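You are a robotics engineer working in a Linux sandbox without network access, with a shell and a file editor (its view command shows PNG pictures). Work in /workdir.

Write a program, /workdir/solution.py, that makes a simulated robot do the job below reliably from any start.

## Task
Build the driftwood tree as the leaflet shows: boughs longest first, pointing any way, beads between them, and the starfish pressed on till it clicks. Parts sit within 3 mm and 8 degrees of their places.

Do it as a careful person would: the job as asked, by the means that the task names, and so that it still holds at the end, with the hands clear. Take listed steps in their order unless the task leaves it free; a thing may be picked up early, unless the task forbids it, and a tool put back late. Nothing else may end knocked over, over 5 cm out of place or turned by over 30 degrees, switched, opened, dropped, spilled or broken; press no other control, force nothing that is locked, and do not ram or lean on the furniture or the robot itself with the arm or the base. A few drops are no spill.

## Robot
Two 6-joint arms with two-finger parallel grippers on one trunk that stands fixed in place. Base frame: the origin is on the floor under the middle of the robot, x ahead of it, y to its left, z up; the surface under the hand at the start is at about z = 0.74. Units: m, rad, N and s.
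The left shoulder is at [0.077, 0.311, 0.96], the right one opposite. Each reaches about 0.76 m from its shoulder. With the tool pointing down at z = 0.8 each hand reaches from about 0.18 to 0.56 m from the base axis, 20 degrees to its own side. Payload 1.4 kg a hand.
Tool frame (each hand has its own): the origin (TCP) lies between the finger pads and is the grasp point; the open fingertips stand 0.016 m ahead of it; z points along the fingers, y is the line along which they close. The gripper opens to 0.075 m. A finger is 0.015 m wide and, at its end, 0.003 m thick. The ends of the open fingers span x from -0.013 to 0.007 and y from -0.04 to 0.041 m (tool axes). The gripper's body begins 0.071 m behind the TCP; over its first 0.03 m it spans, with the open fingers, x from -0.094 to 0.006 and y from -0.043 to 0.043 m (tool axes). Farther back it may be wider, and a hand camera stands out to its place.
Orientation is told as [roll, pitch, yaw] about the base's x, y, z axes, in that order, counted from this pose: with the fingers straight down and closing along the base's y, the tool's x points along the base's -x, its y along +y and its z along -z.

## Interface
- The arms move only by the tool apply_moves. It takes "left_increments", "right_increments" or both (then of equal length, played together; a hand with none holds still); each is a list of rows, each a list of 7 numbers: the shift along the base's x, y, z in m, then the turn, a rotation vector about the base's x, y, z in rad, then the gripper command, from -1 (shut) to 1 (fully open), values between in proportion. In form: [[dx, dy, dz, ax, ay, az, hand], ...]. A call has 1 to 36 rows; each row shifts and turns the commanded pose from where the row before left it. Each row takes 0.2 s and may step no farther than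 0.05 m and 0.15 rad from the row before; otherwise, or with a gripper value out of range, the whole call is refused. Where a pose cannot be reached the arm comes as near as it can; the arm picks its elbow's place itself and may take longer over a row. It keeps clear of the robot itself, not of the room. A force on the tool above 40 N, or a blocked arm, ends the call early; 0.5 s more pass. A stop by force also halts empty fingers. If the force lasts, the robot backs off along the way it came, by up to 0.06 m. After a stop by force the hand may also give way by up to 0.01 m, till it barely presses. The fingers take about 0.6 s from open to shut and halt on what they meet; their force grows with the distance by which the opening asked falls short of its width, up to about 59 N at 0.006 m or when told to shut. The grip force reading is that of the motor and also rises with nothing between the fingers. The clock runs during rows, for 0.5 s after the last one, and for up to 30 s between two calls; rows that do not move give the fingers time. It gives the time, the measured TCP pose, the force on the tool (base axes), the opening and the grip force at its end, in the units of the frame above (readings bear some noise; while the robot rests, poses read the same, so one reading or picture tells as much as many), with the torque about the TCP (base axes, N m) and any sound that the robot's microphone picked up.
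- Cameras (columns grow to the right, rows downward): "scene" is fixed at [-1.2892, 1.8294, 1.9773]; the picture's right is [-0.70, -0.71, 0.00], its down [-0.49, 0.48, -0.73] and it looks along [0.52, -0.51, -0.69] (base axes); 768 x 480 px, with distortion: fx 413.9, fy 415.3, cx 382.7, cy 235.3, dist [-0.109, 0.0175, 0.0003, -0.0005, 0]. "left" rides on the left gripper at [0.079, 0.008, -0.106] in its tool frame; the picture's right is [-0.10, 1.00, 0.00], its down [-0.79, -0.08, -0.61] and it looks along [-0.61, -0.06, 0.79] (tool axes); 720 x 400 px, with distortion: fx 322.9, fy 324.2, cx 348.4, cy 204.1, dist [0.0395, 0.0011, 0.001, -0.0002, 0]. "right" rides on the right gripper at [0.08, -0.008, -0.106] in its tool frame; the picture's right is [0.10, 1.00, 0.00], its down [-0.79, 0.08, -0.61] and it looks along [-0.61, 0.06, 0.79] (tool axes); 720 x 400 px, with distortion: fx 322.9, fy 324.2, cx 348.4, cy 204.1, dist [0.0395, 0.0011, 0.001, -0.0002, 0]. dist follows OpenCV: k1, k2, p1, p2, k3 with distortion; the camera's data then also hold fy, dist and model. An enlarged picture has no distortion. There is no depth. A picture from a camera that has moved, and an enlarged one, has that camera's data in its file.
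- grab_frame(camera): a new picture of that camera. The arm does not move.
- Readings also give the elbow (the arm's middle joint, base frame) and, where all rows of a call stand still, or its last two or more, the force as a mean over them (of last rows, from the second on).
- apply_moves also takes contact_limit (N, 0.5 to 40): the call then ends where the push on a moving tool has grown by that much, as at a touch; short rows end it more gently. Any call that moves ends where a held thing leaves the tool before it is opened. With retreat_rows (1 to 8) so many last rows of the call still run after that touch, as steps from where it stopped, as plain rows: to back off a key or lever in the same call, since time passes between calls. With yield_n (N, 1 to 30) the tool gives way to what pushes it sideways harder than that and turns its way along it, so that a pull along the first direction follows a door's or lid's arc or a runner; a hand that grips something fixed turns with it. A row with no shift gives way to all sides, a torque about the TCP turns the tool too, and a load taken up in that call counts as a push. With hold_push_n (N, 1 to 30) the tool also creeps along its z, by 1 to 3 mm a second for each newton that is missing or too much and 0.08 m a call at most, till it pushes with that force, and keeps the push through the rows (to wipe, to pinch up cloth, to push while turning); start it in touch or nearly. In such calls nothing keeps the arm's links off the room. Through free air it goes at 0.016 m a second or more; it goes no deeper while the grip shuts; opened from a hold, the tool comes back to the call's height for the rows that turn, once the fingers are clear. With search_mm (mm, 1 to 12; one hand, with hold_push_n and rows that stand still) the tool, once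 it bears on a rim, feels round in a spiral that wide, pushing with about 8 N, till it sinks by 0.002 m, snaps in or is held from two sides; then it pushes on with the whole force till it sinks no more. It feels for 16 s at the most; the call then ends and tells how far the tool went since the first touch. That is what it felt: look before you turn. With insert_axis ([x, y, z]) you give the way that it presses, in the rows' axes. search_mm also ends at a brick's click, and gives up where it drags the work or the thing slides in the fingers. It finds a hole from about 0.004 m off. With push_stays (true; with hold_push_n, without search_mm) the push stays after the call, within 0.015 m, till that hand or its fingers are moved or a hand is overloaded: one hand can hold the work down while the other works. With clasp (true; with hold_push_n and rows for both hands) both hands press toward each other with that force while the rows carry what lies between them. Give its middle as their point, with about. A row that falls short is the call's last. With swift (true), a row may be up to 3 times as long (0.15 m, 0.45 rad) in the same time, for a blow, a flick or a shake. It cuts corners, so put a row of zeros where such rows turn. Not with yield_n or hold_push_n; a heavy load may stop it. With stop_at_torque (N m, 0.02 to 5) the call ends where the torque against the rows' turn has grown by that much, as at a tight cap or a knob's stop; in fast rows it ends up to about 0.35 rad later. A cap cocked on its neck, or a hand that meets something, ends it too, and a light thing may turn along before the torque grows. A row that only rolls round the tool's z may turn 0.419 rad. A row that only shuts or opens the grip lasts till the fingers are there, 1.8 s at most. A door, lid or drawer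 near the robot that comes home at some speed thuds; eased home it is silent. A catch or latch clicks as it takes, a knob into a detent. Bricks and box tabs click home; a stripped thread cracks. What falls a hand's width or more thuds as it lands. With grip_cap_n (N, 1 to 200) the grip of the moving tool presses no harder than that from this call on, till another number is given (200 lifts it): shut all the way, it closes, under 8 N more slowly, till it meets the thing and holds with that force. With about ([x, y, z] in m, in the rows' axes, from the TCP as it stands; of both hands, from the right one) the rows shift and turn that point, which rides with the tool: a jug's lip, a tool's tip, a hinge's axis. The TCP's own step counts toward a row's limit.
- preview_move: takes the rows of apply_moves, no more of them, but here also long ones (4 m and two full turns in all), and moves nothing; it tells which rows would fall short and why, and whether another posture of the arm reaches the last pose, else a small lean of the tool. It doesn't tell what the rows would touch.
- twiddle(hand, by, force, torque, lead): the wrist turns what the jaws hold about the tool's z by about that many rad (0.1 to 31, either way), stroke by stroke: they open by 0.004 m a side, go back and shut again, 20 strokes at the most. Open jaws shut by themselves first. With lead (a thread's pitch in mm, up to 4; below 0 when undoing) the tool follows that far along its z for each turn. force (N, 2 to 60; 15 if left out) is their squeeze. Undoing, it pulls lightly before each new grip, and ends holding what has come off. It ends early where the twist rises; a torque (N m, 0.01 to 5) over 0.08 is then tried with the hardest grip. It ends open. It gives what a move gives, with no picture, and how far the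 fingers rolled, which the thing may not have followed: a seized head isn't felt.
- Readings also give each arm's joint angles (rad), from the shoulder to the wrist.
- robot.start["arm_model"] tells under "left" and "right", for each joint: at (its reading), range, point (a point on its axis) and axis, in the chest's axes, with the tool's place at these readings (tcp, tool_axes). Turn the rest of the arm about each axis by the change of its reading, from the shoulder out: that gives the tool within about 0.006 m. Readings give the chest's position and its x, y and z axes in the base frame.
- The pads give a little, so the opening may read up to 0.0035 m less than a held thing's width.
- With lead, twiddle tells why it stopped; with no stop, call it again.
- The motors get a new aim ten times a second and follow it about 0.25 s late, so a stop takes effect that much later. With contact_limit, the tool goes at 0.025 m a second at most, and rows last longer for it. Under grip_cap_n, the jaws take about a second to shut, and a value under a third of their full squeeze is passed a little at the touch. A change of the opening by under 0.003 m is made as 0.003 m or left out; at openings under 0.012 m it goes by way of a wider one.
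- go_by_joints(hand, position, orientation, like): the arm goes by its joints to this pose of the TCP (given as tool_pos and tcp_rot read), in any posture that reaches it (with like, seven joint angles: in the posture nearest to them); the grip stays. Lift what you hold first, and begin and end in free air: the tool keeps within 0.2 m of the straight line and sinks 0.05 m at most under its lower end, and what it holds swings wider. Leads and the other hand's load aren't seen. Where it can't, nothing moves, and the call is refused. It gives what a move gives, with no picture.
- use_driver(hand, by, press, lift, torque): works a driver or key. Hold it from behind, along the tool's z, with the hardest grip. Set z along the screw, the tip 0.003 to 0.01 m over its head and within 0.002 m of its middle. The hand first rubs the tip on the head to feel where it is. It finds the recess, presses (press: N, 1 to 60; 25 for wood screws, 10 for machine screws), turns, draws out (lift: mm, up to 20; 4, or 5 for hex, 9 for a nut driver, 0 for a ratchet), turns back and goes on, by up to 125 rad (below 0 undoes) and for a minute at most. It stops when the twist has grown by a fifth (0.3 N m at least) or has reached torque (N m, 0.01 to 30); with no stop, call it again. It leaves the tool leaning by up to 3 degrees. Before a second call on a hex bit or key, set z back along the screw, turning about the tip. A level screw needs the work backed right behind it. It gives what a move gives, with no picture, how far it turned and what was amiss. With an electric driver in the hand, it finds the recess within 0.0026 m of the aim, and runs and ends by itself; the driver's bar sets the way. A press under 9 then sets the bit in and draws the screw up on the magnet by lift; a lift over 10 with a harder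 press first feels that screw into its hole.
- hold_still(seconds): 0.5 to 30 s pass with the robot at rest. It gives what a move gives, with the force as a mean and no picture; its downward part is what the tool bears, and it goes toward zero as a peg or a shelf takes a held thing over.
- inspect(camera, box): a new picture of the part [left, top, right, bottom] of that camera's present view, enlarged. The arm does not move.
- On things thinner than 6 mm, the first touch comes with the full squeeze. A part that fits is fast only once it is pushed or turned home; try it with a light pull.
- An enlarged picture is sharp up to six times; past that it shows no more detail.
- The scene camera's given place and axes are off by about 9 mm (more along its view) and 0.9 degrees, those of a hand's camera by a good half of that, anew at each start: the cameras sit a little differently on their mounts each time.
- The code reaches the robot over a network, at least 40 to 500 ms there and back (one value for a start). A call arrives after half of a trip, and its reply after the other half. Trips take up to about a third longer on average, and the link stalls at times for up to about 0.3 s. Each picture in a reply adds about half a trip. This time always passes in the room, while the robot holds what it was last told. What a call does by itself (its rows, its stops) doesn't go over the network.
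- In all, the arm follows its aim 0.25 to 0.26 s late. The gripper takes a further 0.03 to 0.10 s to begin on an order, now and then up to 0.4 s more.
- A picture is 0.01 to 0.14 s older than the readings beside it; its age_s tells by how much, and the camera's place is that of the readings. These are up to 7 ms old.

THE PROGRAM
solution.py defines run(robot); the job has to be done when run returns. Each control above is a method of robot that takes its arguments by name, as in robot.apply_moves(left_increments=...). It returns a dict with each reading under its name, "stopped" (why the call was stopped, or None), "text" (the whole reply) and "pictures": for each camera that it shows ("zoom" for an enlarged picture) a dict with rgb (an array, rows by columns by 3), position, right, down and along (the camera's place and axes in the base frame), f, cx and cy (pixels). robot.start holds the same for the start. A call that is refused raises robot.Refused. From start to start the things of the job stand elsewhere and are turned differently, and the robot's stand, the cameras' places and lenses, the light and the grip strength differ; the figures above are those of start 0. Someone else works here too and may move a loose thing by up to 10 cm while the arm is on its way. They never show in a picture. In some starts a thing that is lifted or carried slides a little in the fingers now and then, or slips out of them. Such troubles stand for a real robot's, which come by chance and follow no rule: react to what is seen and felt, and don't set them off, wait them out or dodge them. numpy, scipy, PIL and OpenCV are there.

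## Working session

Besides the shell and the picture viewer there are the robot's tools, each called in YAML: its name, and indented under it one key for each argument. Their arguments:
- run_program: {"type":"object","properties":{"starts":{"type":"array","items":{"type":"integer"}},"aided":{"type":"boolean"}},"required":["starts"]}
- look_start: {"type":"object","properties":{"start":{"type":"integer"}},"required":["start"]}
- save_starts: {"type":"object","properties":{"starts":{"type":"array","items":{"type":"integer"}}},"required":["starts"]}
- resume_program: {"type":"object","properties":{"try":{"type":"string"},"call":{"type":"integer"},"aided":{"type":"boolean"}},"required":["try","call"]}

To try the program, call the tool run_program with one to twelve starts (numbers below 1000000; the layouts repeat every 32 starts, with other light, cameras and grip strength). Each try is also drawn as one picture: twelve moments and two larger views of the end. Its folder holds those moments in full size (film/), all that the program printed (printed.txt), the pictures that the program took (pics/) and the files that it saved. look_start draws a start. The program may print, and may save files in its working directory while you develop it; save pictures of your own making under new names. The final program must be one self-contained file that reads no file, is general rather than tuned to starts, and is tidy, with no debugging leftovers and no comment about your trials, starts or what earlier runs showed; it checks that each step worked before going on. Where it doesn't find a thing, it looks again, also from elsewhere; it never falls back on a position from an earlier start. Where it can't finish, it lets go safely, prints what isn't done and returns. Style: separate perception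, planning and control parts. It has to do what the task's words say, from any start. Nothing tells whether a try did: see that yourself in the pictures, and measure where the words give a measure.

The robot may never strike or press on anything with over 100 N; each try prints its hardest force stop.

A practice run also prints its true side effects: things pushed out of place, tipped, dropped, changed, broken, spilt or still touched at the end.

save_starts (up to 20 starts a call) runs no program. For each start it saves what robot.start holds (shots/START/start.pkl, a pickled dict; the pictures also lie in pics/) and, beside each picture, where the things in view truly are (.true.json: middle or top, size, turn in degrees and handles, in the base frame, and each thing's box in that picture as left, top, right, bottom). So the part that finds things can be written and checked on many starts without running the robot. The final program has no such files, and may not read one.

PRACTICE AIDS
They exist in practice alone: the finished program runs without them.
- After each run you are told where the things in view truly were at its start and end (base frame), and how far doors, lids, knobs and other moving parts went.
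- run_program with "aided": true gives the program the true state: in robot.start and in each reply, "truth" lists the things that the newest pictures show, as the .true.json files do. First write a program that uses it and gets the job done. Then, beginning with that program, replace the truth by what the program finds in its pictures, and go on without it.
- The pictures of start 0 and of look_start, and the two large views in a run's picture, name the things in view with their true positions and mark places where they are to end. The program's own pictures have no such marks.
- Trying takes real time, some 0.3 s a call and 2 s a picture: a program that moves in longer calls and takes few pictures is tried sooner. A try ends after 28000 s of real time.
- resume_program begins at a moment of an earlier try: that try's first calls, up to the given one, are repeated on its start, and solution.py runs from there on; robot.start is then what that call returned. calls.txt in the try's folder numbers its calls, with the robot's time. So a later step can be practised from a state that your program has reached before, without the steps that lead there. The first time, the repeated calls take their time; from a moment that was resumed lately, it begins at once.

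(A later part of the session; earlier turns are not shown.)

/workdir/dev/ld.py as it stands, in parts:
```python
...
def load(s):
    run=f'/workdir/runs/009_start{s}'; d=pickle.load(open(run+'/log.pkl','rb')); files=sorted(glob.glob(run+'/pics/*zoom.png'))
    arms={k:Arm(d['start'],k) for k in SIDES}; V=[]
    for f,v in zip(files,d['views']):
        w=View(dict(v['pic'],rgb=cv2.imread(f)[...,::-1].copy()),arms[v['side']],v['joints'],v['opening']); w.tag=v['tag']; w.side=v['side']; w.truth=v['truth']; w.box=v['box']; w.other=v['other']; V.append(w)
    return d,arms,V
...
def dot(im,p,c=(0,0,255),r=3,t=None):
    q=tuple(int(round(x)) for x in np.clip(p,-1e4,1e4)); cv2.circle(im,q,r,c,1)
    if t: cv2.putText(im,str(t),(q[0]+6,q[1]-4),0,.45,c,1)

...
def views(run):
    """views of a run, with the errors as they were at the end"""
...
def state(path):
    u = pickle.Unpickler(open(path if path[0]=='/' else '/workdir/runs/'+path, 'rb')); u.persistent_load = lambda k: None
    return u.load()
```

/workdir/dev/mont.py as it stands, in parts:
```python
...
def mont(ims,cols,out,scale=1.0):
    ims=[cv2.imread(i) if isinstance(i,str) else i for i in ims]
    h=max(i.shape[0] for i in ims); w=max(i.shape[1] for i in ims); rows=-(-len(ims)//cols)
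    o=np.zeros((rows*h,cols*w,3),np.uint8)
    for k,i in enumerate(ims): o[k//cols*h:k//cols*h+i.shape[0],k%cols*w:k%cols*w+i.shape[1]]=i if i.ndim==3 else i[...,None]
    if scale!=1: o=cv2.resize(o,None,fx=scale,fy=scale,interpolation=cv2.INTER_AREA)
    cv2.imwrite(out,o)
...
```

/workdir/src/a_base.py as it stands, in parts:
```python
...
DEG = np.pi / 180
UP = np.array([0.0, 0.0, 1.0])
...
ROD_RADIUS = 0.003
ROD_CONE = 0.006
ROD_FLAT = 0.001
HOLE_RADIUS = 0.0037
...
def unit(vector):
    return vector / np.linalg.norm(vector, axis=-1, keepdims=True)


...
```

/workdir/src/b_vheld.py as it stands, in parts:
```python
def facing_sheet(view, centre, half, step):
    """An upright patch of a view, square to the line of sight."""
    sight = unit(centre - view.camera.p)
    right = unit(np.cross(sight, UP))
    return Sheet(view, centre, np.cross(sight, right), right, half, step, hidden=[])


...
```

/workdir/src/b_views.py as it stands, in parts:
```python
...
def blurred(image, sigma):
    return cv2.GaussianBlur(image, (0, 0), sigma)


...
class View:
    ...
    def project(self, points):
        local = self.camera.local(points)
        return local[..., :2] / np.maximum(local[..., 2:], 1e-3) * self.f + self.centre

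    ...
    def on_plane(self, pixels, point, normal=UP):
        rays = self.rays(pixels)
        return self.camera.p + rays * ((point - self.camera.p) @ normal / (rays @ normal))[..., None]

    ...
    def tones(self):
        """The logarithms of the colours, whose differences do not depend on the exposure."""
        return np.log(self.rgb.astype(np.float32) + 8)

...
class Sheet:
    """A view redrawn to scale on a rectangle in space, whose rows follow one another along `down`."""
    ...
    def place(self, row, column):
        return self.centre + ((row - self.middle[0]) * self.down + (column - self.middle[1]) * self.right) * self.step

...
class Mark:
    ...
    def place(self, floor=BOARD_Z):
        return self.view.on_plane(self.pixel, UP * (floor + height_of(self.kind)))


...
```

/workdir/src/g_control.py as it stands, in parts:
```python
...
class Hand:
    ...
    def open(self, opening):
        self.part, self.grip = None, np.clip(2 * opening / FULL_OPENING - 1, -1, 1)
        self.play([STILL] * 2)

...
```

```bash
cd /workdir; cat src/h_scout.py src/i_job.py; cat dev/log.py dev/e11.py dev/e12.py dev/ld.py dev/build.sh dev/s.sh dev/v.py
```

```text
# ======================================================================================
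# Looking about
# ======================================================================================

def outward(hand):
    return 1 if hand.side == "left" else -1


def ahead_of(hand, place):
    return bearing(place - hand.arm.shoulder)


class Scout:
    """Takes the hands' cameras to where they show what has to be known, and keeps the bench up to date."""

    def __init__(self, crew):
        self.crew, self.bench = crew, crew.bench

    def survey(self):
        """Looks over the table with both hands, and learns the arms' errors from what they see."""
        bench, calibration = self.bench, Calibration(self.crew.arms)
        for hand in self.crew.hands:
            views = self._overview(hand)
            calibration.fit_mount(hand.arm, views)
            for view in views:
                calibration.add(view)
        stone = find_stone(list(calibration.marks))
        if stone is None:
            raise Setback("the stand is not to be seen")
        bench.tip = np.array([*stone[:2], ROD_TOP])
        for hand in self.crew.hands:
            self._survey_side(hand, calibration)
        calibration.fit(calibration.arms, ((0.014, 0.06), (0.006, 0.0)))
        if len(calibration.rod_tips) < 2:
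            raise Setback("the rod is not to be seen")
        bench.tip = crossing(calibration.rod_tips)
        star = find_star([view for view in calibration.marks if view.f < 1000])
        bench.parts = [] if star is None else [Part("star", star, floor_under(star), certain=True)]
        for view, marks in sorted(calibration.marks.items(), key=lambda item: -item[0].f):
            bench.note(view, marks)
        for part in bench.parts[star is not None:]:
            part.find_floor()
        bench.parts = [part for part in bench.parts if part.kind == "star" or len(part.marks) > 1 and part.floor <= BOARD_Z]

    @staticmethod
    def _overview(hand):
        sense, views = outward(hand), []
        for x, y, z, heading, pitch in ((0.25, 0.33, 1.02, 22, 6), (0.25, 0.22, 1.02, 0, 4), (0.28, 0.25, 1.05, -28, 14),
                                        (0.31, 0.3, 1.05, -4, 24), (0.27, 0.38, 1.03, 5, 12)):
            goal = Pose(np.array([x, sense * y, z]), tool_axes(sense * heading * DEG, pitch * DEG))
            hand.follow(joint_way(hand.arm, hand.pose, goal), pace=BRISK)
            views.append(hand.look())
        return views

    def _survey_side(self, hand, calibration):
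        sense, stand = outward(hand), self.bench.tip
        places = [mark.place() for marks in calibration.marks.values() for mark in marks if sense * (mark.place() - stand)[1] > 0]
        middle = np.median(places, 0) if places else np.array([stand[0], stand[1] + sense * 0.22, BOARD_Z])
        for x, y, heading, elevation, distance in ((-0.05, 0, 0, 70, 0.29), (0.03, 0.04, -25, 52, 0.27), (0.06, 0, 0, 50, 0.24),
                                                   (0.03, -0.03, 28, 50, 0.27), (-0.02, 0, 0, 30, 0.22), (-0.07, -0.1, -35, 50, 0.27)):
            view = self.crew.look_at(hand, middle + [x, sense * y, 0], [0.12, 0.16, 0.005], sense * heading * DEG, elevation * DEG, distance)
            if view:
                calibration.add(view)
        calibration.fit([hand.arm], ((0.014, 0.06), (0.008, 0.02)))
        stone = find_stone([view for view in calibration.marks if view.arm is hand.arm])
        calibration.rod_tips += self._rod_tips(hand, stand if stone is None else stone)
        calibration.fit([hand.arm], ((0.008, 0.0),))
        self.crew.park(hand)

    def _rod_tips(self, hand, guess):
        guess, marks = np.array([*guess[:2], ROD_TOP]), []
        low = max(ROD_TOP - 0.055, self.bench.seat + 0.002)
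        for heading, elevation, distance in ((-40, 28, 0.22), (-75, 22, 0.24)):
            view = self.crew.look_at(hand, guess - UP * 0.02, [0.04] * 3, outward(hand) * heading * DEG, elevation * DEG, distance)
            sight = view and RodSight(view, guess, low, max(ROD_TOP - 0.015, low + 0.008), 0.035)
            if sight and sight.found:
                marks.append(sight.tip(0.015))
        return marks

    # ---- loose parts ----

    def sight(self, part, view):
        """Updates a part from a close view, and tells whether that shows it."""
        return view is not None and part in self.bench.note(view, find_marks(view, part.pose.p, (0.14, 0.14)))

    def look_down_on(self, hand, part, heading, elevation=58 * DEG):
        half = part.length / 2 + 0.03 if part.kind == "bough" else 0.06
        return self.crew.look_at(hand, part.pose.p, [half, half, 0.005], heading, elevation, 0.2)

    def examine(self, part):
        """Looks at a part from several sides till its place is certain, and forgets it if it is not there."""
        for hand in self.crew.nearest_first(part.pose.p):
            part.marks = []
            for count, (swing, elevation) in enumerate(((0, 58), (-30, 36), (30, 36), (-65, 40), (65, 40)), 1):
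                self.sight(part, self.look_down_on(hand, part, ahead_of(hand, part.pose.p) + swing * DEG, elevation * DEG))
                part.find_floor()
                if count >= 3 and part.certain:
                    return
                if count >= 2 and not part.marks:
                    break
        self.bench.parts.remove(part)

    def search(self, hint, found):
        """Looks over the table from `hint` outward till `found` tells that it is enough."""
        grid = [WORK_MIDDLE + [x, y, 0] for x in (-0.15, 0.0, 0.15) for y in np.arange(-3, 4) * 0.17]
        spots = [np.array([*hint[:2], BOARD_Z])] + sorted(grid, key=lambda spot: np.linalg.norm((spot - hint)[:2]))
        tours = [(index + 4 * rank, spot, rank) for index, spot in enumerate(spots) for rank in (0, 1, 2)]
        for _, spot, rank in sorted(tours, key=lambda tour: tour[0]):
            hands = self.crew.nearest_first(spot)
            hand = hands[-1] if rank == 1 and np.linalg.norm((spot - hands[-1].arm.shoulder)[:2]) < 0.68 else hands[0]
            heading = ahead_of(hand, spot) + outward(hand) * (0, -20, 35)[rank] * DEG
            view = self.crew.look_at(hand, spot, [0.13, 0.15, 0.005], heading, (62, 50, 45)[rank] * DEG, 0.26)
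            if view is None:
                continue
            for part in self.bench.note(view, find_marks(view, spot, (0.2, 0.22))):
                if not part.certain:
                    self.examine(part)
            if found():
                return True
        return False

    # ---- the rod ----

    def stack_top(self, hand, expected):
        """The height at which the bare rod begins, sought near `expected`; None if no view shows the rod."""
        tip = self.bench.tip
        low = min(expected + 0.008, tip[2] - ROD_CONE - 0.008)
        high = min(expected + 0.04, tip[2] - ROD_CONE)
        grain = bearing([part for part in self.bench.tree if part.kind == "bough"][-1].pose.R[:, 0])
        ways = [(eye, ahead_of(eye, tip) + swing * DEG) for eye in (hand, hand.other) for swing in (0, 25, -25, 45, -45)]
        for eye, heading in sorted(ways, key=lambda way: abs(np.sin(way[1] - grain)) < 0.55):
            view = self.crew.look_at(eye, self.bench.rod(expected + 0.005), [0.025, 0.025, 0.035], heading, 28 * DEG, 0.22)
            sight = view and RodSight(view, tip, low, high, 0.012)
            if sight and sight.found:
                return sight.foot(expected - 0.028)
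        return None

    def _gauge(self, hand, swing):
        """How far the held part's hole is beside the rod, as the other hand sees from below: a direction and the offset along it."""
        tip, watcher = self.bench.tip, hand.other
        blocks = self.bench.blocks(rod_margin=0.02) + hand.shape.blocks(hand.pose, 0.05)
        post = viewpoint(watcher.arm, tip, facing(hand.pose) - outward(watcher) * swing, -22 * DEG, 0.24, blocks)
        if post is None or not (np.linalg.norm(post.p - watcher.pose.p) < 0.02 or self.crew.reach(watcher, post)):
            return []
        guess, low = hand.pose @ hand.mouth, max(tip[2] - 0.05, self.bench.seat + 0.008)
        view = watcher.look(np.vstack([corners(guess, [0.02] * 3), corners(self.bench.rod(low), [0.02, 0.02, 0])]))
        rod = RodSight(view, tip, min(low, tip[2] - ROD_CONE - 0.006), tip[2] - ROD_CONE, 0.015)
        pixel, contrast = find_slanted_hole(view, guess + rod.right * rod.offset, 0.016)
        hole = view.on_plane(pixel, rod.point(guess[2]), rod.sight)
        offset = (hole - rod.point(tip[2])) @ rod.right
        _V[-1]['dots']=[(pixel,(0,0,255)),(view.project(rod.point(tip[2])),(255,0,0))]; L('  mis',watcher.side,'hd %.0f rod %.2f off %.1f lean %.1f'%(bearing(rod.sight)/DEG,rod.score,rod.offset*1e3,rod.lean/DEG),'hole %.2f e %.1f z %.1f'%(contrast,offset*1e3,(hole[2]-guess[2])*1e3))  # DEV
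        return [(rod.right, offset)] if rod.found and contrast > 0.25 else []

    def hole_offset(self, hand):
        """How far the hole of the part that hovers over the rod is beside the rod's tip."""
        measures, present = [], abs(wrap(facing(hand.other.pose) - facing(hand.pose)))
        for swing in sorted((105 * DEG, 45 * DEG), key=lambda swing: abs(swing - present)) + [135 * DEG, 75 * DEG, 20 * DEG]:
            measures += self._gauge(hand, swing)
            if solve_offset(measures) is not None:
                return solve_offset(measures)
        raise Setback(f"the {hand.part.kind}'s hole and the rod are not to be seen together")


# ======================================================================================
# The job
# ======================================================================================

TRIES = 10  # for each part


class Builder:
    def __init__(self, robot):
        self.bench = Bench()
        self.crew = Crew(robot, self.bench)
        self.scout = Scout(self.crew)
        self.last_seen = WORK_MIDDLE  # where a part that has gone missing was last

    # ---- choosing a part ----

    def choose(self):
        """The next part, and a plan for it."""
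        bench, arms = self.bench, self.crew.arms
        for part in bench.wanted():
            if not part.certain:
                self.scout.examine(part)
        if not bench.wanted() and not self.scout.search(self.last_seen, bench.wanted):
            raise Setback(f"the next {ORDER[len(bench.tree)]} is not to be found")
        for planner, part in itertools.product((plan_mounting, plan_relay), bench.wanted()):
            plan = planner(arms, part, bench, bench.blocks(part))
            if plan:
                return part, plan
        for other in [other for other in bench.parts if np.linalg.norm(other.pose.p - part.pose.p) < 0.12]:
            self.scout.examine(other)
        raise Setback(f"the {part.kind} cannot be taken as it lies")

    # ---- taking it, and laying it down ----

    def confirm(self, part, view):
        self.last_seen = part.pose.p
        if not self.scout.sight(part, view):
            part.certain = False
            raise Setback(f"the {part.kind} is not where it was")

    def take(self, hand, part, grasp):
        bench = self.bench
        hand.open(approach_opening(part))
        part.marks = []
        self.confirm(part, self.scout.look_down_on(hand, part, facing(part.pose @ grasp)))
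        self.crew.go(hand, before_grasp(part.pose @ grasp))
        self.confirm(part, hand.look(corners(part.pose.p, [0.04, 0.04, 0.005])))
        if part not in bench.wanted() or not can_reach(hand.arm, part, part.pose, grasp, shrunk(bench.blocks(part), 0.002)):
            raise Setback(f"the {part.kind} does not lie as it seemed")
        tool = part.pose @ grasp
        part.certain = False
        hand.arrive(tool.shifted(UP * 0.02), 0.0015)
        hand.arrive(tool, 0.001, 3, contact_limit=8)
        hand.close_on(part, 20 if part.kind in BEAD_COLOURS else 60)
        hand.held = Pose(hand.held.p * [1, 0, 1], hand.held.R)
        if not 0.016 < hand.opening < 0.03:
            hand.open(approach_opening(part))
            raise Setback(f"the fingers have missed the {part.kind}")
        bench.parts.remove(part)
        if part.kind == "bough":
            bench.vacated.append((part.pose.p - UP * part.height, bearing(part.pose.R[:, 0])))
        hand.move(hand.pose.shifted(UP * APPROACH))

    def lay_down(self, hand, goal):
        part, tool = hand.part, goal @ hand.held.inverse()
        self.crew.go(hand, tool.shifted(UP * APPROACH))
        hand.arrive(tool.shifted(UP * 0.015), 0.002, 2)
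        hand.move(tool.shifted(-UP * 0.002), contact_limit=5)
        part.pose, part.floor = goal, goal.p[2] - part.height
        self.bench.parts.append(part)
        hand.open(approach_opening(part))
        hand.move(before_grasp(hand.pose))

    # ---- on the rod ----

    def line_up(self, hand, hover):
        """Moves the held part till its hole is over the rod's tip, and gives the tool's pose there."""
        for _ in range(5):
            offset = self.scout.hole_offset(hand)
            L('offset', offset * 1e3); tr()  # DEV
            goal = Pose(np.append((hand.pose.p - offset)[:2], hover.p[2]), hover.R)
            if np.linalg.norm(offset) < 0.0012:
                return goal
            hand.arrive(goal, np.array([0.0006, 0.0006, 0.003]), 3)
        raise Setback(f"the {hand.part.kind} cannot be lined up with the rod")

    @staticmethod
    def lower(hand, goal):
        """Tells whether the hand has got down to `goal`. If not, it no longer pushes."""
        ran = hand.move(goal, contact_limit=6, pace=GENTLE / 2)
        lag = hand.pose.p - goal.p
        L('lower', lag * 1e3)  # DEV
        if ran and np.linalg.norm(lag) > 0.009:
            hand.move(hand.pose.shifted(UP * lag[2]))
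        return np.linalg.norm(lag) <= 0.009

    def thread(self, hand, goal):
        bench, part, grasp = self.bench, hand.part, hand.held.inverse()
        hover = Pose(bench.rod(bench.tip[2] + HOVER + part.height), goal.R) @ grasp
        self.crew.go(hand, hover.shifted(UP * HOVER))
        for _ in range(2):
            hand.arrive(hover, np.array([0.002, 0.002, 0.003]))
            hover = self.line_up(hand, hover)
            if self.lower(hand, hover.shifted(-UP * ENTRY)):
                break
        else:
            hand.arrive(hover, 0.003)
            raise Setback(f"the {part.kind} does not go on the rod")
        self.crew.park(hand.other)
        depth = hover.p[2] - (goal @ grasp).p[2] - free_fall(hand.arm, part, grasp, goal, bench, bench.blocks())
        for stage in np.linspace(ENTRY, depth, max(int((depth - ENTRY) / 0.04 + 1.95), 0))[1:]:
            if not self.lower(hand, hover.shifted(-UP * stage)):
                break
        self.let_go(hand)

    def is_on_rod(self, hand):
        mouth = hand.pose @ hand.mouth
        return np.linalg.norm((mouth - self.bench.tip)[:2]) < 0.02 and mouth[2] < self.bench.tip[2] - 0.006

    def let_go(self, hand):
        """Opens the fingers, and sees whether what they had has become a part of the tree or where else it is."""
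        bench, part, pose = self.bench, hand.part, hand.pose @ hand.held
        near_rod = np.linalg.norm((pose.p - bench.tip)[:2]) < 0.03
        hand.open(approach_opening(part))
        hand.move(hand.pose.shifted(UP * 0.015 - level(facing(hand.pose)) * 0.04 * near_rod))
        self.last_seen, part.pose = pose.p, Pose(bench.rod(bench.seat + part.height), turn(UP * bearing(pose.R[:, 0])))
        if near_rod:
            bench.tree.append(part)
            top = self.scout.stack_top(hand, bench.seat)
            L('stack', len(bench.tree), top and round((top - bench.seat) * 1e3, 1)); tr()  # DEV
            if top is not None and top > bench.seat - part.height / 2:
                return
            bench.tree.pop()
        count = sum(other.kind == part.kind for other in bench.parts)
        self.scout.search(pose.p, lambda: sum(other.kind == part.kind for other in bench.parts) > count)

    # ---- the whole ----

    def recover(self):
        """Frees the hands after a setback."""
        for hand in self.crew.hands:
            if hand.part and (hand.emptied or self.is_on_rod(hand)):
                self.let_go(hand)
            elif hand.part:
                self.lay_down(hand, hand.part.pose)
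            elif hand.pose.p[2] < BOARD_Z + APPROACH:
                hand.move(hand.pose.shifted(UP * APPROACH))

    def add_part(self):
        count = len(self.bench.tree)
        for _ in range(TRIES):
            try:
                self.recover()
                if len(self.bench.tree) == count:
                    part, plan = self.choose()
                    L('plan', count, part.kind, '%.3f' % part.length, part.pose.p, plan.arm.side, plan.on_rod, plan.grasp.p)  # DEV
                    hand = self.crew.hand_of(plan.arm)
                    self.take(hand, part, plan.grasp)
                    (self.thread if plan.on_rod else self.lay_down)(hand, plan.goal)
            except Setback as setback:
                print(f"Part {count + 1}: {setback}.")
                L('SETBACK', setback)  # DEV
            if len(self.bench.tree) > count:
                return
        raise Setback(f"part {count + 1}, the {ORDER[count]}, could not be put on")


# ---- development tail ----
import pickle, sys, time, traceback
np.set_printoptions(linewidth=220, suppress=True, precision=4)
_V = []; _LOG = open('log.txt', 'w'); _N = [0]; _T0 = time.process_time()
def L(*a): print('[%d]' % _N[0], *a, file=_LOG, flush=True)
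def _who(k=2):
    f = sys._getframe(k); o = []
    while f and len(o) < 5:
        if f.f_code.co_name not in ('<listcomp>', '<genexpr>', '<lambda>'): o.append(f.f_code.co_name)
        f = f.f_back
    return o
class _Rec:
    def __init__(s, r): s.r = r; s.start = r.start; s.Refused = r.Refused; s.last = None
    def __getattr__(s, n):
        def f(**kw):
            r = getattr(s.r, n)(**kw); _N[0] += 1; s.last = r
            if n == 'apply_moves':
                k = 'left' if 'left_increments' in kw else 'right'; rows = np.array(kw[k + '_increments'])
                odd = [l[:170] for l in r['text'].split('\n') if not l.startswith(('stops so far', 'clock', 'left_', 'right_', 'chest', 'left joints', 'right joints', 'truth')) and l.strip()]
                L(' mv', k[0], len(rows), '/'.join(w for w in _who() if w not in ('play', 'follow', 'move'))[:40], 'd', (rows[:, :3].sum(0) * 1e3).round(1), 'p', r[k + '_tool_pos'], 'F', r[k + '_contact_force'], 'w', r[k + '_gripper_width'], r[k + '_gripper_force'], *odd)
            return r
        return f
_look = Hand.look
def _lk(self, points=None):
    v = _look(self, points); r = self.robot.last; v.n = len(_V)
    _V.append(dict(side=self.side, who=_who(), call=_N[0], pic={a: b for a, b in r['pictures']['zoom'].items() if a != 'rgb'}, joints=v.joints, opening=v.opening, errors=self.arm.errors.copy(), arm=self.arm, truth=r.get('truth'), points=points))
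    L(' pic', v.n, self.side[0], '/'.join(_who()[:3]))
    return v
Hand.look = _lk
import types
_m = types.ModuleType('sol'); sys.modules['sol'] = _m
for _k, _v in list(globals().items()):
    if isinstance(_v, type) and _v.__module__ == Pose.__module__ and _v is not Pose: _v.__module__ = 'sol'; setattr(_m, _k, _v)
Pose.__module__ = 'sol'; _m.Pose = Pose
class _P(pickle.Pickler):
    def persistent_id(s, o): return 'robot' if isinstance(o, _Rec) else None
def save(b):
    with open('state_%d.pkl' % _N[0], 'wb') as f: _P(f).dump(b)
    L('saved', _N[0])
def load(robot, path):
    u = pickle.Unpickler(open(path, 'rb')); u.persistent_load = lambda k: robot
    _N[0] = int(path.rsplit('_', 1)[1][:-4]); b = u.load(); robot.last = robot.start
    return b
def inventory(b):
    L('tip', b.bench.tip)
    for p in b.bench.parts: L('  ', p.kind, p.pose.p, '%.0f' % (bearing(p.pose.R[:, 0]) / DEG), 'floor %.4f' % p.floor, len(p.marks), '%.3f' % p.length, (np.array(p.reaches) * 2e3).round())
_run = globals().get('run')
def run(robot):
    rec = _Rec(robot); extra = {}
    try: (globals().get('dev_run') or _run)(rec)
    except Exception: L(traceback.format_exc()); print(traceback.format_exc()[-700:])
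    st = dict(robot.start); st['pictures'] = {k: {a: (b if a != 'rgb' else np.zeros(b.shape[:2] + (0,))) for a, b in v.items()} for k, v in st.get('pictures', {}).items()}
    pickle.dump(dict(start=st, views=_V), open('log.pkl', 'wb')); L('cpu', time.process_time() - _T0)
def tr():
    T = _V[-1]['truth'] or []
    L('   truth', *[(t['name'].split()[-1], t['centre'], t['yaw'], t['tilt']) for t in T if t['centre'][2] > 0.765 and (t['centre'][2] >= max(u['centre'][2] for u in T if 'stand' not in u['name']) or 'stand' in t['name'] and t['tilt'])])

def dev_run(robot):
    b=Builder(robot); b.scout.survey(); b.bench.sort_boughs(); inventory(b); save(b)
    try:
        for i in range(15): b.add_part()
    finally: save(b)

def dev_run(robot):
    b=load(robot,'/workdir/runs/018_start0/state_54.pkl')
    try:
        while len(b.bench.tree)<15: b.add_part()
    finally: save(b)
import pickle,glob,sys,os
sys.path.insert(0,'/workdir/dev')
for _f in sorted(glob.glob('/workdir/src/*.py')): exec(compile(open(_f).read(),_f,'exec'))
from mont import mont
np.set_printoptions(linewidth=200,suppress=True,precision=4)
STARTS=[0,2,3,4,5,6,9,11,14,16,17,19]
def load(s):
    run=f'/workdir/runs/009_start{s}'; d=pickle.load(open(run+'/log.pkl','rb')); files=sorted(glob.glob(run+'/pics/*zoom.png'))
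    arms={k:Arm(d['start'],k) for k in SIDES}; V=[]
    for f,v in zip(files,d['views']):
        w=View(dict(v['pic'],rgb=cv2.imread(f)[...,::-1].copy()),arms[v['side']],v['joints'],v['opening']); w.tag=v['tag']; w.side=v['side']; w.truth=v['truth']; w.box=v['box']; w.other=v['other']; V.append(w)
    return d,arms,V
def bgr(v): return np.ascontiguousarray(v.rgb[...,::-1])
def loadgt(s):
    d,arms,V=load(s); G=pickle.load(open('/workdir/dev/gtcal.pkl','rb'))
    for k in SIDES: arms[k].errors=np.r_[G[s,k],np.zeros(len(arms[k].errors)-12)]
    for v in V: v.update()
    return d,arms,V
def runload(run,final=True):
    run=run if '/' in run else '/workdir/runs/'+run
    d=pickle.load(open(run+'/log.pkl','rb')); files=sorted(glob.glob(run+'/pics/*zoom.png'),key=lambda f:int(os.path.basename(f).split('_')[0]))[-len(d['views']):]
    arms={k:Arm(d['start'],k) for k in SIDES}; V=[]
    for v in d['views']:
        if final and len(v['errors'])==len(Arm.ERROR_SPREAD): arms[v['side']].errors=v['errors'].copy()
    for i,(f,v) in enumerate(zip(files,d['views'])):
        w=View(dict(v['pic'],rgb=cv2.imread(f)[...,::-1].copy()),arms[v['side']],v['joints'],v['opening']); w.n=i
        for k in('who','side','truth','call','points'): setattr(w,k,v[k])
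        V.append(w)
    return d,arms,V
def dot(im,p,c=(0,0,255),r=3,t=None):
    q=tuple(int(round(x)) for x in np.clip(p,-1e4,1e4)); cv2.circle(im,q,r,c,1)
    if t: cv2.putText(im,str(t),(q[0]+6,q[1]-4),0,.45,c,1)

import types
_m = types.ModuleType('sol'); sys.modules['sol'] = _m
for _k, _v in list(globals().items()):
    if isinstance(_v, type): setattr(_m, _k, _v)
def views(run):
    """views of a run, with the errors as they were at the end"""
    run=run if '/' in run else '/workdir/runs/'+run
    d=pickle.load(open(run+'/log.pkl','rb')); files=sorted(glob.glob(run+'/pics/*zoom.png'),key=lambda f:int(os.path.basename(f).split('_')[0]))[-len(d['views']):]; V=[]
    for i,(f,v) in enumerate(zip(files,d['views'])):
        w=View(dict(v['pic'],rgb=cv2.imread(f)[...,::-1].copy()),v['arm'],v['joints'],v['opening']); w.n=i
        for k in v:
            if k not in ('pic','arm','joints','opening'): setattr(w,k,v[k])
        V.append(w)
    return V
def state(path):
    u = pickle.Unpickler(open(path if path[0]=='/' else '/workdir/runs/'+path, 'rb')); u.persistent_load = lambda k: None
    return u.load()
#!/bin/bash
# build.sh [dev files...]: src + dev files -> solution.py; without dev files the lines marked DEV are left out
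cd /workdir
if [ $# -eq 0 ]; then cat src/*.py | grep -v '# DEV$' > solution.py; else cat src/*.py "$@" > solution.py; fi
python3 -m py_compile solution.py && wc -l solution.py
#!/bin/bash
# s.sh RUN [from call] [to call]: the log without moves and pictures, but with stops and sounds
awk -v a=${2:-0} -v b=${3:-99999} '{n=substr($1,2)+0; if ($1 !~ /^\[/ || (n>=a && n<=b)) print}' /workdir/runs/$1/log.txt | grep -v " pic " | awk '!/ mv / || /stopped|heard|left the/' | cut -c1-${W:-210}
exec(open('/workdir/dev/ld.py').read())
V=views(sys.argv[1]); cols=int(sys.argv[2]); sc=float(sys.argv[3]); I=eval(sys.argv[4]) if len(sys.argv)>4 else range(len(V)); ims=[]
for i in I:
    im=bgr(V[i]).copy()
    for p,c in getattr(V[i],'dots',[]): dot(im,p,c,4)
    cv2.putText(im,'%d %s %s'%(i,V[i].side[0],V[i].who[0]),(5,20),0,.7,(0,0,255),2); ims.append(im)
mont(ims,cols,'/workdir/pics/a.png',sc)
```

```bash
cd /workdir; cat dev/sub.py dev/mont.py dev/p1.py; W=170 dev/s.sh 022_start0 0 330 | head -90
```

```text
import os; os.chdir('/workdir')
def sub(path, old, new):
    path='src/'+[f for f in sorted(os.listdir('src')) if f.startswith(path)][0] if '/' not in path else path
    s=open(path).read(); assert s.count(old)==1,(path,old,s.count(old)); open(path,'w').write(s.replace(old,new))
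import sys,cv2,numpy as np
def mont(ims,cols,out,scale=1.0):
    ims=[cv2.imread(i) if isinstance(i,str) else i for i in ims]
    h=max(i.shape[0] for i in ims); w=max(i.shape[1] for i in ims); rows=-(-len(ims)//cols)
    o=np.zeros((rows*h,cols*w,3),np.uint8)
    for k,i in enumerate(ims): o[k//cols*h:k//cols*h+i.shape[0],k%cols*w:k%cols*w+i.shape[1]]=i if i.ndim==3 else i[...,None]
    if scale!=1: o=cv2.resize(o,None,fx=scale,fy=scale,interpolation=cv2.INTER_AREA)
    cv2.imwrite(out,o)
if __name__=='__main__': mont(sys.argv[3:],int(sys.argv[1]),'/workdir/pics/a.png',float(sys.argv[2]))
exec(open('/workdir/dev/ld.py').read())
import time
LAY=pickle.load(open('/workdir/dev/lay.pkl','rb'))
def lay(s):
    st=pickle.load(open(f'/workdir/shots/{s}/start.pkl','rb')); arms=[Arm(st,k) for k in SIDES]; P=[]
    for t in LAY[s]:
        c=np.array(t['centre']); k=t['name']
        if 'star' in k:
            hd=(t['yaw']-90)*DEG; fl=.748 if c[2]>.7535 else .74; p=lying_star(c+[0,0,.003],hd,(t['tilt']-90)*DEG); P.append(Part('star',Pose(p.p,p.R@turn([0,0,(10 if t['tilt']>100 else 17)*DEG])),fl))
        elif 'bough' in k: P.append(Part('bough',Pose(c+[0,0,.007],turn([0,0,t['yaw']*DEG])),length=t['size'][0]))
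        else: P.append(Part(k.split()[0],Pose(c+[0,0,.006],np.eye(3))))
    B=sorted([p for p in P if p.kind=='bough'],key=lambda p:-p.length); m=(B[-1].pose.p+B[-2].pose.p)/2
    b=Bench(); b.tip=np.array([m[0]-.093,m[1],ROD_TOP]); b.parts=P
    return arms,b,B
if __name__=='__main__':
  for s in eval(sys.argv[1]):
    arms,b,B=lay(s); o=[]; t0=time.time()
    for i in range(16):
        C=[B[i//2]] if i%2==0 else [p for p in b.parts if p.kind==(BEAD_COLOURS+('star',))[i//2]]
        for part in sorted(C,key=lambda p:-p.pose.p[1]):
            pl=plan_mounting(arms,part,b,b.blocks(part))
            if pl: break
        if not pl:
            t1=time.time(); pl=plan_relay(arms,part,b,b.blocks(part))
            if pl:
                o.append('(%s %s %.0f %.0fs)'%(pl.arm.side[0],(pl.goal.p-b.tip)[:2].round(2),bearing(pl.goal.R[:,2 if part.kind=='star' else 0])/DEG,time.time()-t1)); part.pose=pl.goal; part.floor=TABLE_Z; pl=plan_mounting(arms,part,b,b.blocks(part))
        b.parts.remove(part)
        if pl:
            th=np.arccos(-(pl.goal@pl.grasp).R[2,2])/DEG
            o.append('%s%.0f'%(pl.arm.side[0].upper(),th)); part.pose=pl.goal
        else: o.append('--'); part.pose=Pose(b.rod(b.seat+part.height),np.eye(3))
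        b.tree.append(part)
    print(s,b.tip[:2].round(2),*o[12:],'--' in o,'%.0fs'%(time.time()-t0))
[54] tip [0.5026 0.1548 0.9844]
[54]    star [ 0.4229 -0.0065  0.7567] 156 floor 0.7480 0 0.030 []
[54]    green [ 0.4381 -0.0674  0.76  ] 0 floor 0.7480 10 0.030 []
[54]    white [0.4497 0.2976 0.76  ] 0 floor 0.7480 9 0.030 []
[54]    teal [0.5045 0.2997 0.76  ] 0 floor 0.7480 9 0.030 []
[54]    bough [0.538  0.3577 0.762 ] -1 floor 0.7480 11 0.162 [163. 169. 159. 166. 165. 166. 161. 163. 165. 151. 178.]
[54]    teal [ 0.4524 -0.1246  0.76  ] 0 floor 0.7480 10 0.030 []
[54]    bough [ 0.5585 -0.0581  0.762 ] 7 floor 0.7480 8 0.143 [139. 148. 139. 152. 141. 146. 141. 146. 141. 146.]
[54]    bough [ 0.572  -0.1147  0.762 ] 2 floor 0.7480 8 0.124 [121. 129. 121. 135. 121. 128. 123. 130. 121. 129.]
[54]    green [0.4154 0.3598 0.76  ] 0 floor 0.7480 6 0.030 []
[54]    teal [0.4205 0.4182 0.76  ] 0 floor 0.7480 8 0.030 []
[54]    white [0.4761 0.4174 0.76  ] 0 floor 0.7480 8 0.030 []
[54]    bough [0.5128 0.4753 0.762 ] -5 floor 0.7480 7 0.181 [187. 179.]
[54]    bough [0.5677 0.4155 0.762 ] -1 floor 0.7480 6 0.105 [ 99. 112. 101.]
[54]    bough [0.5826 0.2984 0.762 ] -7 floor 0.7480 8 0.067 [65. 74. 69. 76. 65. 75. 69. 74.]
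[54]    bough [ 0.5316 -0.1764  0.762 ] 6 floor 0.7480 9 0.200 [195. 197.]
[54]    bough [0.58   0.0023 0.762 ] 4 floor 0.7480 2 0.086 [83. 93. 92.]
[54] saved 54
[54] plan 0 bough 0.200 [ 0.5316 -0.1764  0.762 ] right True [-0.07   -0.      0.0038]
[70]   mis left hd 1 rod 0.51 off 8.6 lean 0.0 hole 0.84 e -2.3 z -9.5
[73]   mis left hd -60 rod 0.58 off -9.7 lean 0.3 hole 0.84 e -3.2 z -4.3
[73] offset [2.2869 2.3382 0.    ]
[73]    truth ('bough', [0.509, 0.148, 0.998], 45.0, 1)
[75]   mis left hd -60 rod 0.57 off -9.7 lean 0.3 hole 0.96 e -0.1 z -4.6
[78]   mis left hd 1 rod 0.51 off 8.5 lean 0.0 hole 0.62 e -1.2 z -8.5
[78] offset [-0.5997  1.1598  0.    ]
[78]    truth ('bough', [0.506, 0.146, 0.998], 45.0, 1)
[80]   mis left hd 1 rod 0.52 off 8.6 lean 0.0 hole 0.67 e -1.0 z -8.7
[83]   mis left hd -60 rod 0.58 off -9.6 lean 0.3 hole 0.91 e 0.7 z -4.6
[83] offset [-1.3981  0.9153  0.    ]
[83]    truth ('bough', [0.506, 0.146, 0.999], 46.0, 1)
[86]   mis left hd -60 rod 0.59 off -9.5 lean 0.3 hole 0.95 e 0.9 z -4.7
[89]   mis left hd 1 rod 0.51 off 8.8 lean 0.0 hole 0.78 e -0.4 z -9.0
[89] offset [-1.2412  0.3943  0.    ]
[89]    truth ('bough', [0.506, 0.146, 0.998], 46.0, 1)
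[92]   mis left hd 1 rod 0.53 off 8.8 lean 0.0 hole 0.82 e -0.0 z -8.9
[95]   mis left hd -59 rod 0.58 off -9.6 lean 0.3 hole 0.90 e 0.1 z -5.0
[95] offset [-0.1316  0.0001  0.    ]
[95]    truth ('bough', [0.507, 0.145, 1.0], 46.0, 1)
[96] lower [-0.6139 -0.1952 -2.6101]
[98] lower [ 0.0366 -0.2279  1.4362]
[99] lower [-0.2521 -0.4115  4.2547]
[100] lower [0.1421 0.2188 1.0503]
[101] lower [-0.0155  0.4765  0.4814]
[102] lower [-0.2227  0.3562  0.6259]
[106] stack 1 -1.0
[106]    truth ('bough', [0.508, 0.145, 0.777], 46.0, 0)
[106] plan 1 teal 0.030 [0.5045 0.2997 0.76  ] left True [-0.0058  0.      0.0062]
[121]   mis right hd 87 rod 0.69 off 4.4 lean -0.6 hole 0.79 e 1.0 z -0.8
[123]   mis right hd 36 rod 0.64 off -1.6 lean 0.0 hole 0.88 e 0.3 z -4.8
[123] offset [0.9938 0.4042 0.    ]
[123]    truth ('bead', [0.508, 0.145, 0.997], -110.0, 1)
[124] lower [-0.0705 -0.1398 -0.5627]
[126] lower [ 0.198  -0.2334  3.8597]
[127] lower [ 0.2814 -0.5709  0.6136]
[128]  mv l 2 open/let_go/thread/add_part d [0. 0. 0.] p [0.5065, 0.1418, 0.9108] F [-0.1, 0.1, 0.9] w 0.0444 0.0 heard: thud
[131] stack 2 -1.8
[131]    truth ('bead', [0.507, 0.145, 0.79], -110.0, 0)
[131] plan 2 bough 0.181 [0.5128 0.4753 0.762 ] left True [-0.0478 -0.      0.0042]
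[150]   mis right hd 36 rod 0.63 off -2.1 lean 0.0 hole 0.65 e -0.8 z -3.3
[152]   mis right hd 86 rod 0.72 off 4.2 lean -0.6 hole 0.59 e -1.4 z -0.0
[152] offset [-1.3972 -0.078   0.    ]
[152]    truth ('bough', [0.506, 0.145, 1.001], -19.0, 1)
[154]   mis right hd 86 rod 0.70 off 4.4 lean -0.9 hole 0.60 e -0.0 z -0.2
[156]   mis right hd 36 rod 0.63 off -1.9 lean 0.0 hole 0.67 e 0.2 z -3.9
[156] offset [-0.0499 -0.3291  0.    ]
[156]    truth ('bough', [0.508, 0.144, 1.0], -19.0, 1)
[157] lower [0.2292 0.3716 3.7109]
[159] lower [0.5504 0.0694 0.4719]
[160] lower [-0.0936  0.0531 -0.0155]
[161] lower [-0.0011 -0.1577  0.3942]
[162] lower [ 0.2502  0.0244 -1.1288]
[163] lower [ 0.6096 -0.8847  0.7229]
[167] stack 3 -1.6
[167]    truth ('bough', [0.508, 0.144, 0.803], -19.0, 0)
[167] plan 3 teal 0.030 [ 0.4524 -0.1246  0.76  ] left True [-0.004   0.0043  0.0062]
[179] SETBACK the fingers have missed the teal
[193] plan 3 teal 0.030 [ 0.4522 -0.1271  0.7651] left True [-0.0039  0.0043  0.0062]
[210]   mis right hd 36 rod 0.62 off -2.0 lean 0.0 hole 0.96 e -1.6 z -1.4
[212]   mis right hd 87 rod 0.69 off 4.4 lean -0.9 hole 0.83 e -3.4 z 1.3
[212] offset [-3.4134 -0.5056  0.    ]
[212]    truth ('bead', [0.504, 0.145, 1.0], -41.0, 2)
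[216]   mis right hd 86 rod 0.69 off 1.4 lean -0.6 hole 0.83 e 0.6 z 0.9
[218]   mis right hd 36 rod 0.63 off -1.8 lean 0.0 hole 0.89 e 0.4 z -2.6
[218] offset [ 0.5806 -0.051   0.    ]
[218]    truth ('bead', [0.508, 0.145, 1.001], -41.0, 1)
[219] lower [ 0.0446  0.393  -2.6715]
[221] lower [0.0619 0.1216 3.0094]
[222] lower [ 0.8749 -0.0267  2.9562]
[226] stack 4 -2.8
```

View /workdir/start0/pics/000_scene.png

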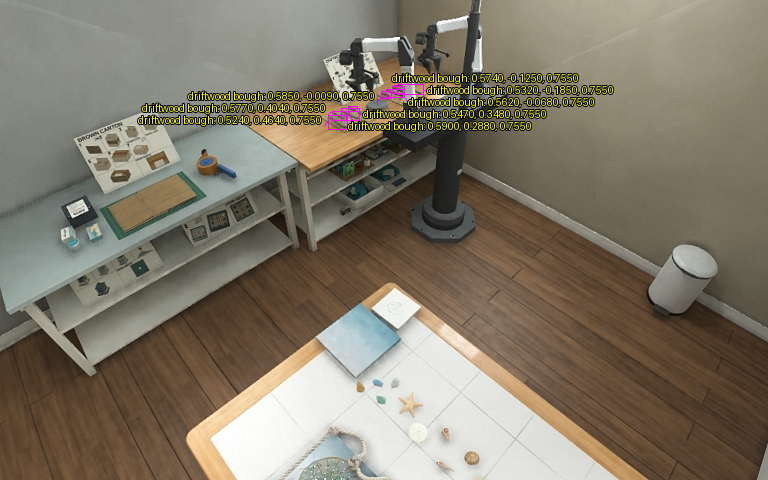

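```bash
cd /workdir; cat > dev/t18.py <<'E'
exec(open('/workdir/dev/ld.py').read())
G=[]
for run in ('022_start0','022_start2','022_start9'):
    V=views(run)
    g=[v for v in V if v.who[0]=='_gauge']
    print(run,len(V),len(g))
    for v in g:
        v.run=run; G.append(v)
print(G[0].truth[:2])
print([ (t['name'],t['centre']) for t in G[0].truth])
pickle.dump(G,open('/workdir/dev/gauge.pkl','wb')) if False else None
E
python3 dev/t18.py; free -m | head -2
```

```text
022_start0 637 81
022_start2 343 90
022_start9 246 34
[{'name': 'driftwood bough', 'centre': [0.509, 0.148, 0.997], 'size': [0.2, 0.027, 0.014], 'yaw': 45.0, 'tilt': 1, 'foot_top_z': [0.988, 1.006]}, {'name': 'teal glass bead', 'centre': [0.513, 0.291, 0.754], 'size': [0.024, 0.024, 0.012], 'yaw': -92.0, 'tilt': 0, 'foot_top_z': [0.748, 0.76]}]
[('driftwood bough', [0.509, 0.148, 0.997]), ('teal glass bead', [0.513, 0.291, 0.754]), ('driftwood bough', [0.524, 0.464, 0.755]), ('teal glass bead', [0.454, -0.132, 0.754]), ('driftwood bough', [0.547, 0.348, 0.755]), ('teal glass bead', [0.432, 0.41, 0.754]), ('driftwood bough', [0.562, -0.068, 0.755]), ('green glass bead', [0.441, -0.075, 0.754]), ('driftwood bough', [0.574, -0.125, 0.755]), ('green glass bead', [0.426, 0.352, 0.754]), ('driftwood bough', [0.577, 0.404, 0.755]), ('white glass bead', [0.487, 0.408, 0.754]), ('driftwood bough', [0.585, -0.009, 0.755]), ('white glass bead', [0.459, 0.289, 0.754]), ('driftwood bough', [0.59, 0.288, 0.755]), ('starfish topper', [0.43, -0.014, 0.756])]
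               total        used        free      shared  buff/cache   available
Mem:            3984         541        2971          13         699        3443
```

```bash
cd /workdir; cat > dev/t18.py <<'E'
exec(open('/workdir/dev/ld.py').read())
G=[]
for run in ('022_start0','022_start2','022_start9'):
    V=views(run)
    g=[v for v in V if v.who[0]=='_gauge']
    b=state(run+'/'+sorted(os.path.basename(f) for f in glob.glob('/workdir/runs/'+run+'/state_*.pkl'))[0])
    for v in g:
        v.run=run; v.tip=b.bench.tip; G.append(v)
    del V
pickle.dump(G,open('/workdir/dev/gauge.pkl','wb'))
ims=[]
for i in range(0,len(G),6):
    v=G[i]; s=facing_sheet(v,v.tip+UP*0.003,(0.03,0.025),0.00025)
    im=np.clip(np.exp(s.tones)-8,0,255).astype(np.uint8)[...,::-1].copy(); cv2.putText(im,str(i),(3,14),0,.5,(0,0,255),1); ims.append(im)
mont(ims,7,'/workdir/pics/a.png',1.0)
E
python3 dev/t18.py
```

```text
(no output)
```

View /workdir/pics/a.png

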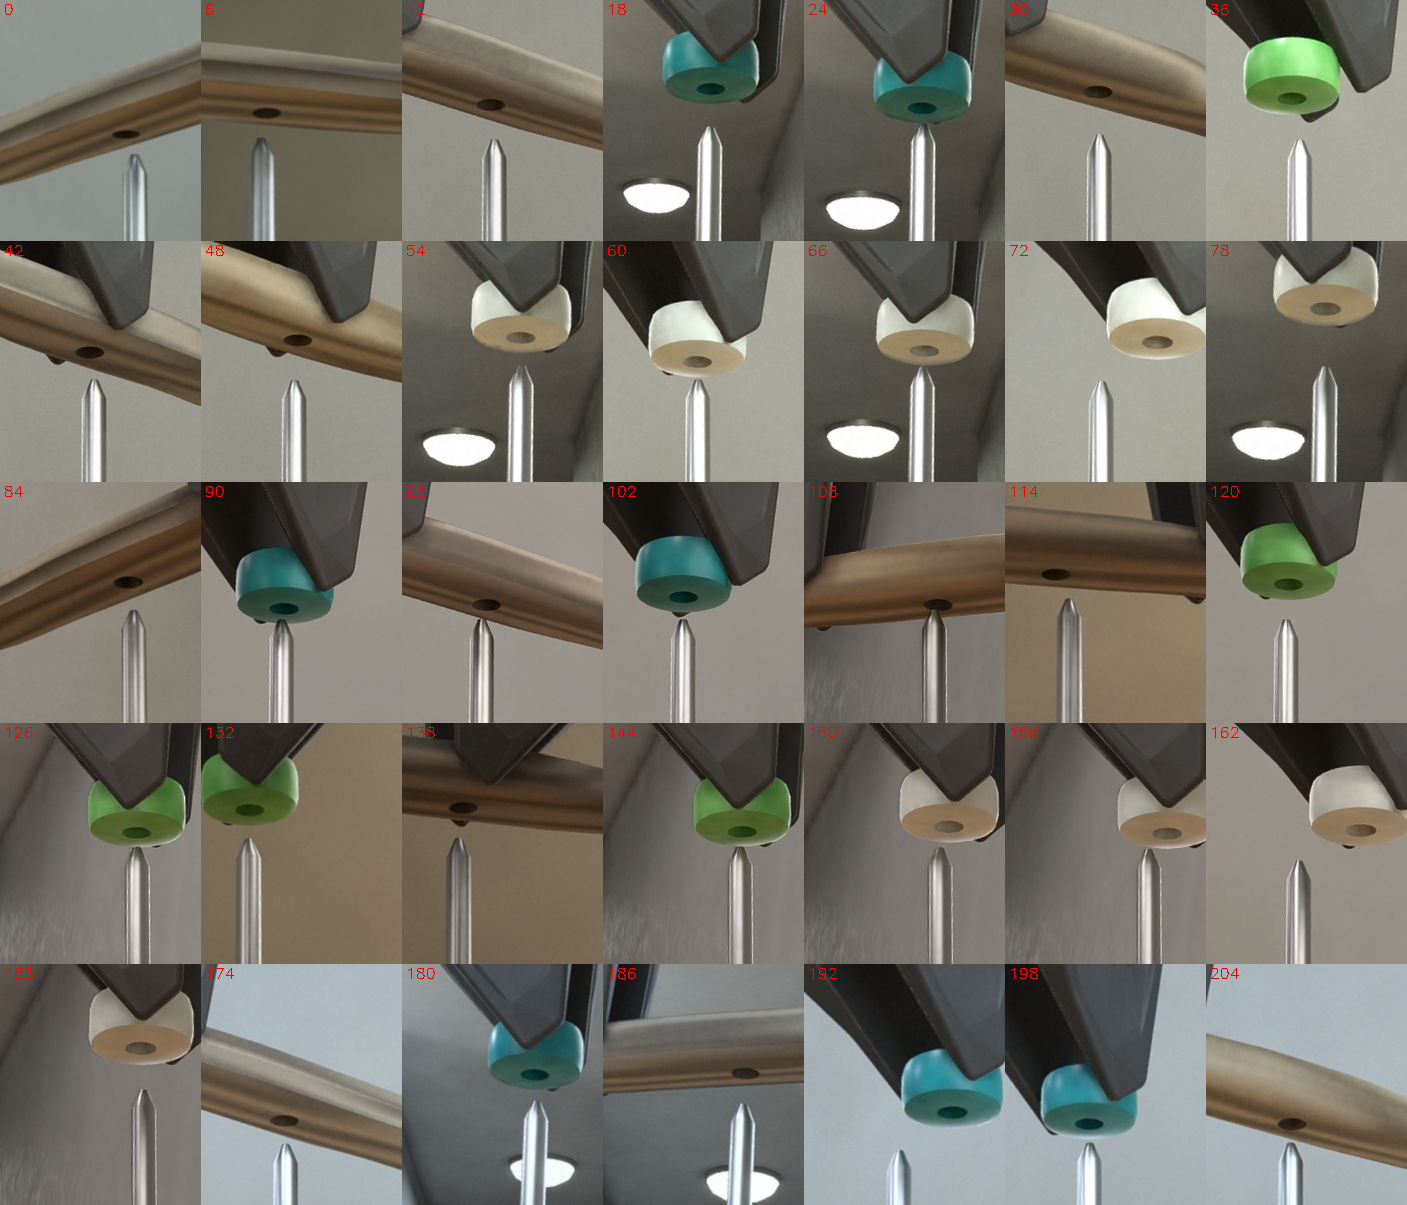

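```bash
cd /workdir; cat > src/b_vheld.py <<'E'


def facing_sheet(view, centre, half, step):
    """An upright patch of a view, square to the line of sight."""
    sight = unit(centre - view.camera.p)
    right = unit(np.cross(sight, UP))
    return Sheet(view, centre, np.cross(sight, right), right, half, step, hidden=[])


def mean_over(image, area):
    return cv2.filter2D(image, -1, (area / area.sum()).astype(np.float32), borderType=cv2.BORDER_REPLICATE)


def find_rod_tip(view, guess, reach, shaft):
    """The pixel of the rod's tip near `guess`, and how well it shows: the outline of the cone and of so much shaft."""
    sheet = facing_sheet(view, guess, (reach + shaft + ROD_CONE, reach + 0.005), 0.0002)
    squash = np.sqrt(1 - unit(guess - view.camera.p)[2] ** 2)
    along, across = np.gradient(blurred(sheet.tones, 0.9), axis=(0, 1))
    count = round((shaft + ROD_CONE) * squash / sheet.step)
    down, right = np.mgrid[-count:count + 1, -25:26] * sheet.step
    down /= squash
    width = np.interp(down, [0, ROD_CONE], [ROD_FLAT, ROD_RADIUS])
    sides = []
    for sense in (1, -1):
        parts = []
        for low, high, slope in ((0.0, ROD_CONE, (ROD_RADIUS - ROD_FLAT) / ROD_CONE), (ROD_CONE, np.inf, 0.0)):
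            change = across - sense * slope * along
            strength = np.hypot(change.mean(2), 1.5 * (change[..., 0] - change[..., 2]))
            strength /= strength + 0.04
            on, beside = (mean_over(strength, (down >= low) & (down < high) & (abs(sense * right - width - gap) < 0.00015)) for gap in (0, 0.0012))
            parts.append(on - beside)
        beyond = mean_over(strength, (down < 0.001) & (down > -0.003) & (abs(sense * right - ROD_RADIUS) < 0.00015))
        sides.append((parts[0] + parts[1]) / 2 - 0.3 * beyond)
    response = (0.6 * np.minimum(*sides) + 0.2 * sum(sides)) * (np.hypot(*np.meshgrid(sheet.v, sheet.u)) < reach)
    row, column = np.unravel_index(response.argmax(), response.shape)
    return view.project(sheet.place(row, column)), response.max()


def find_slanted_hole(view, guess, reach, radius=HOLE_RADIUS):
    """The pixel of a hole near `guess` that is seen at a low angle, and its least contrast all round."""
    sheet = facing_sheet(view, guess, (reach + 0.005, reach + 0.007), 0.0002)
    value = sheet.tones.max(2)
    down, right = np.mgrid[-20:21, -30:31] * sheet.step
    steepness = abs(unit(view.camera.p - guess)[2])
    response = np.zeros_like(value)
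    for squash, slant in itertools.product(np.maximum(steepness + np.array([-0.08, 0.0, 0.1]), 0.08), (-0.1, 0.0, 0.1)):
        high = down - slant * right
        core, inner, near, far = (np.hypot(right / (radius + gap), high / max(radius * squash + gap, 1e-4)) < 1 for gap in (-0.001, -0.0002, 0.0002, 0.0009))
        sectors = (np.arctan2(high / squash, right) // (60 * DEG) + 0.5 * 0) % 6
        steps = [mean_over(value, far & ~near & (sectors == k)) - mean_over(value, inner & ~core & (sectors == k)) for k in range(6)]
        response = np.maximum(response, np.min(steps, 0) + 0.25 * np.minimum(np.mean(steps, 0), 2 * np.min(steps, 0)))
    response *= np.hypot(*np.meshgrid(sheet.v, sheet.u)) < reach
    row, column = np.unravel_index(response.argmax(), response.shape)
    return view.project(sheet.place(row, column)), response.max()


def solve_offset(measures):
    """The level offset that fits these measures, each a direction and the offset along it; None if they leave it open."""
    directions = np.array([direction[:2] for direction, _ in measures]).reshape(-1, 2)
    if np.linalg.eigvalsh(directions.T @ directions)[0] < 0.2:
        return None
    return np.append(np.linalg.lstsq(directions, [value for _, value in measures], rcond=None)[0], 0.0)
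E
cat > dev/t19.py <<'E'
exec(open('/workdir/dev/ld.py').read())
import time
G=pickle.load(open('/workdir/dev/gauge.pkl','rb'))
ims=[];R=[]; t0=time.time()
for i,v in enumerate(G):
    px,sc=find_rod_tip(v,v.tip,0.025,float(sys.argv[1]))
    sight=unit((v.tip-v.camera.p)*[1,1,0]); tip=v.on_plane(px,v.tip,sight)
    hp,c=find_slanted_hole(v,tip+UP*0.011,0.02)
    hole=v.on_plane(hp,v.tip,sight)
    held=max(v.truth,key=lambda t:t['centre'][2])
    R.append((sc,c)); v.res=(px,hp,sc,c,held['name'].split()[0])
print((time.time()-t0)/len(G)); R=np.array(R); print(np.percentile(R,[0,2,10,50,100],axis=0).round(2))
I=list(np.argsort(R[:,0])[:14])+list(np.argsort(R[:,1])[:21])
for i in I:
    v=G[i]; s=facing_sheet(v,v.tip+UP*0.003,(0.03,0.025),0.00025)
    im=np.clip(np.exp(s.tones)-8,0,255).astype(np.uint8)[...,::-1].copy(); cv2.putText(im,'%d %.2f %.2f'%(i,*v.res[2:4]),(3,14),0,.5,(0,0,255),1); ims.append(im)
    for p,c in zip(v.res[:2],((255,0,0),(0,0,255))):
        q=v.on_plane(p,s.centre,np.cross(s.down,s.right))-s.centre; dot(im,np.array([q@s.right,q@s.down])/s.step+s.middle[::-1],c,3)
mont(ims,7,'/workdir/pics/a.png',1.0)
E
python3 dev/t19.py 0.008
```

```text
0.39024101350365614
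[[0.37 0.29]
 [0.44 0.32]
 [0.49 0.38]
 [0.57 0.6 ]
 [0.68 1.05]]
```

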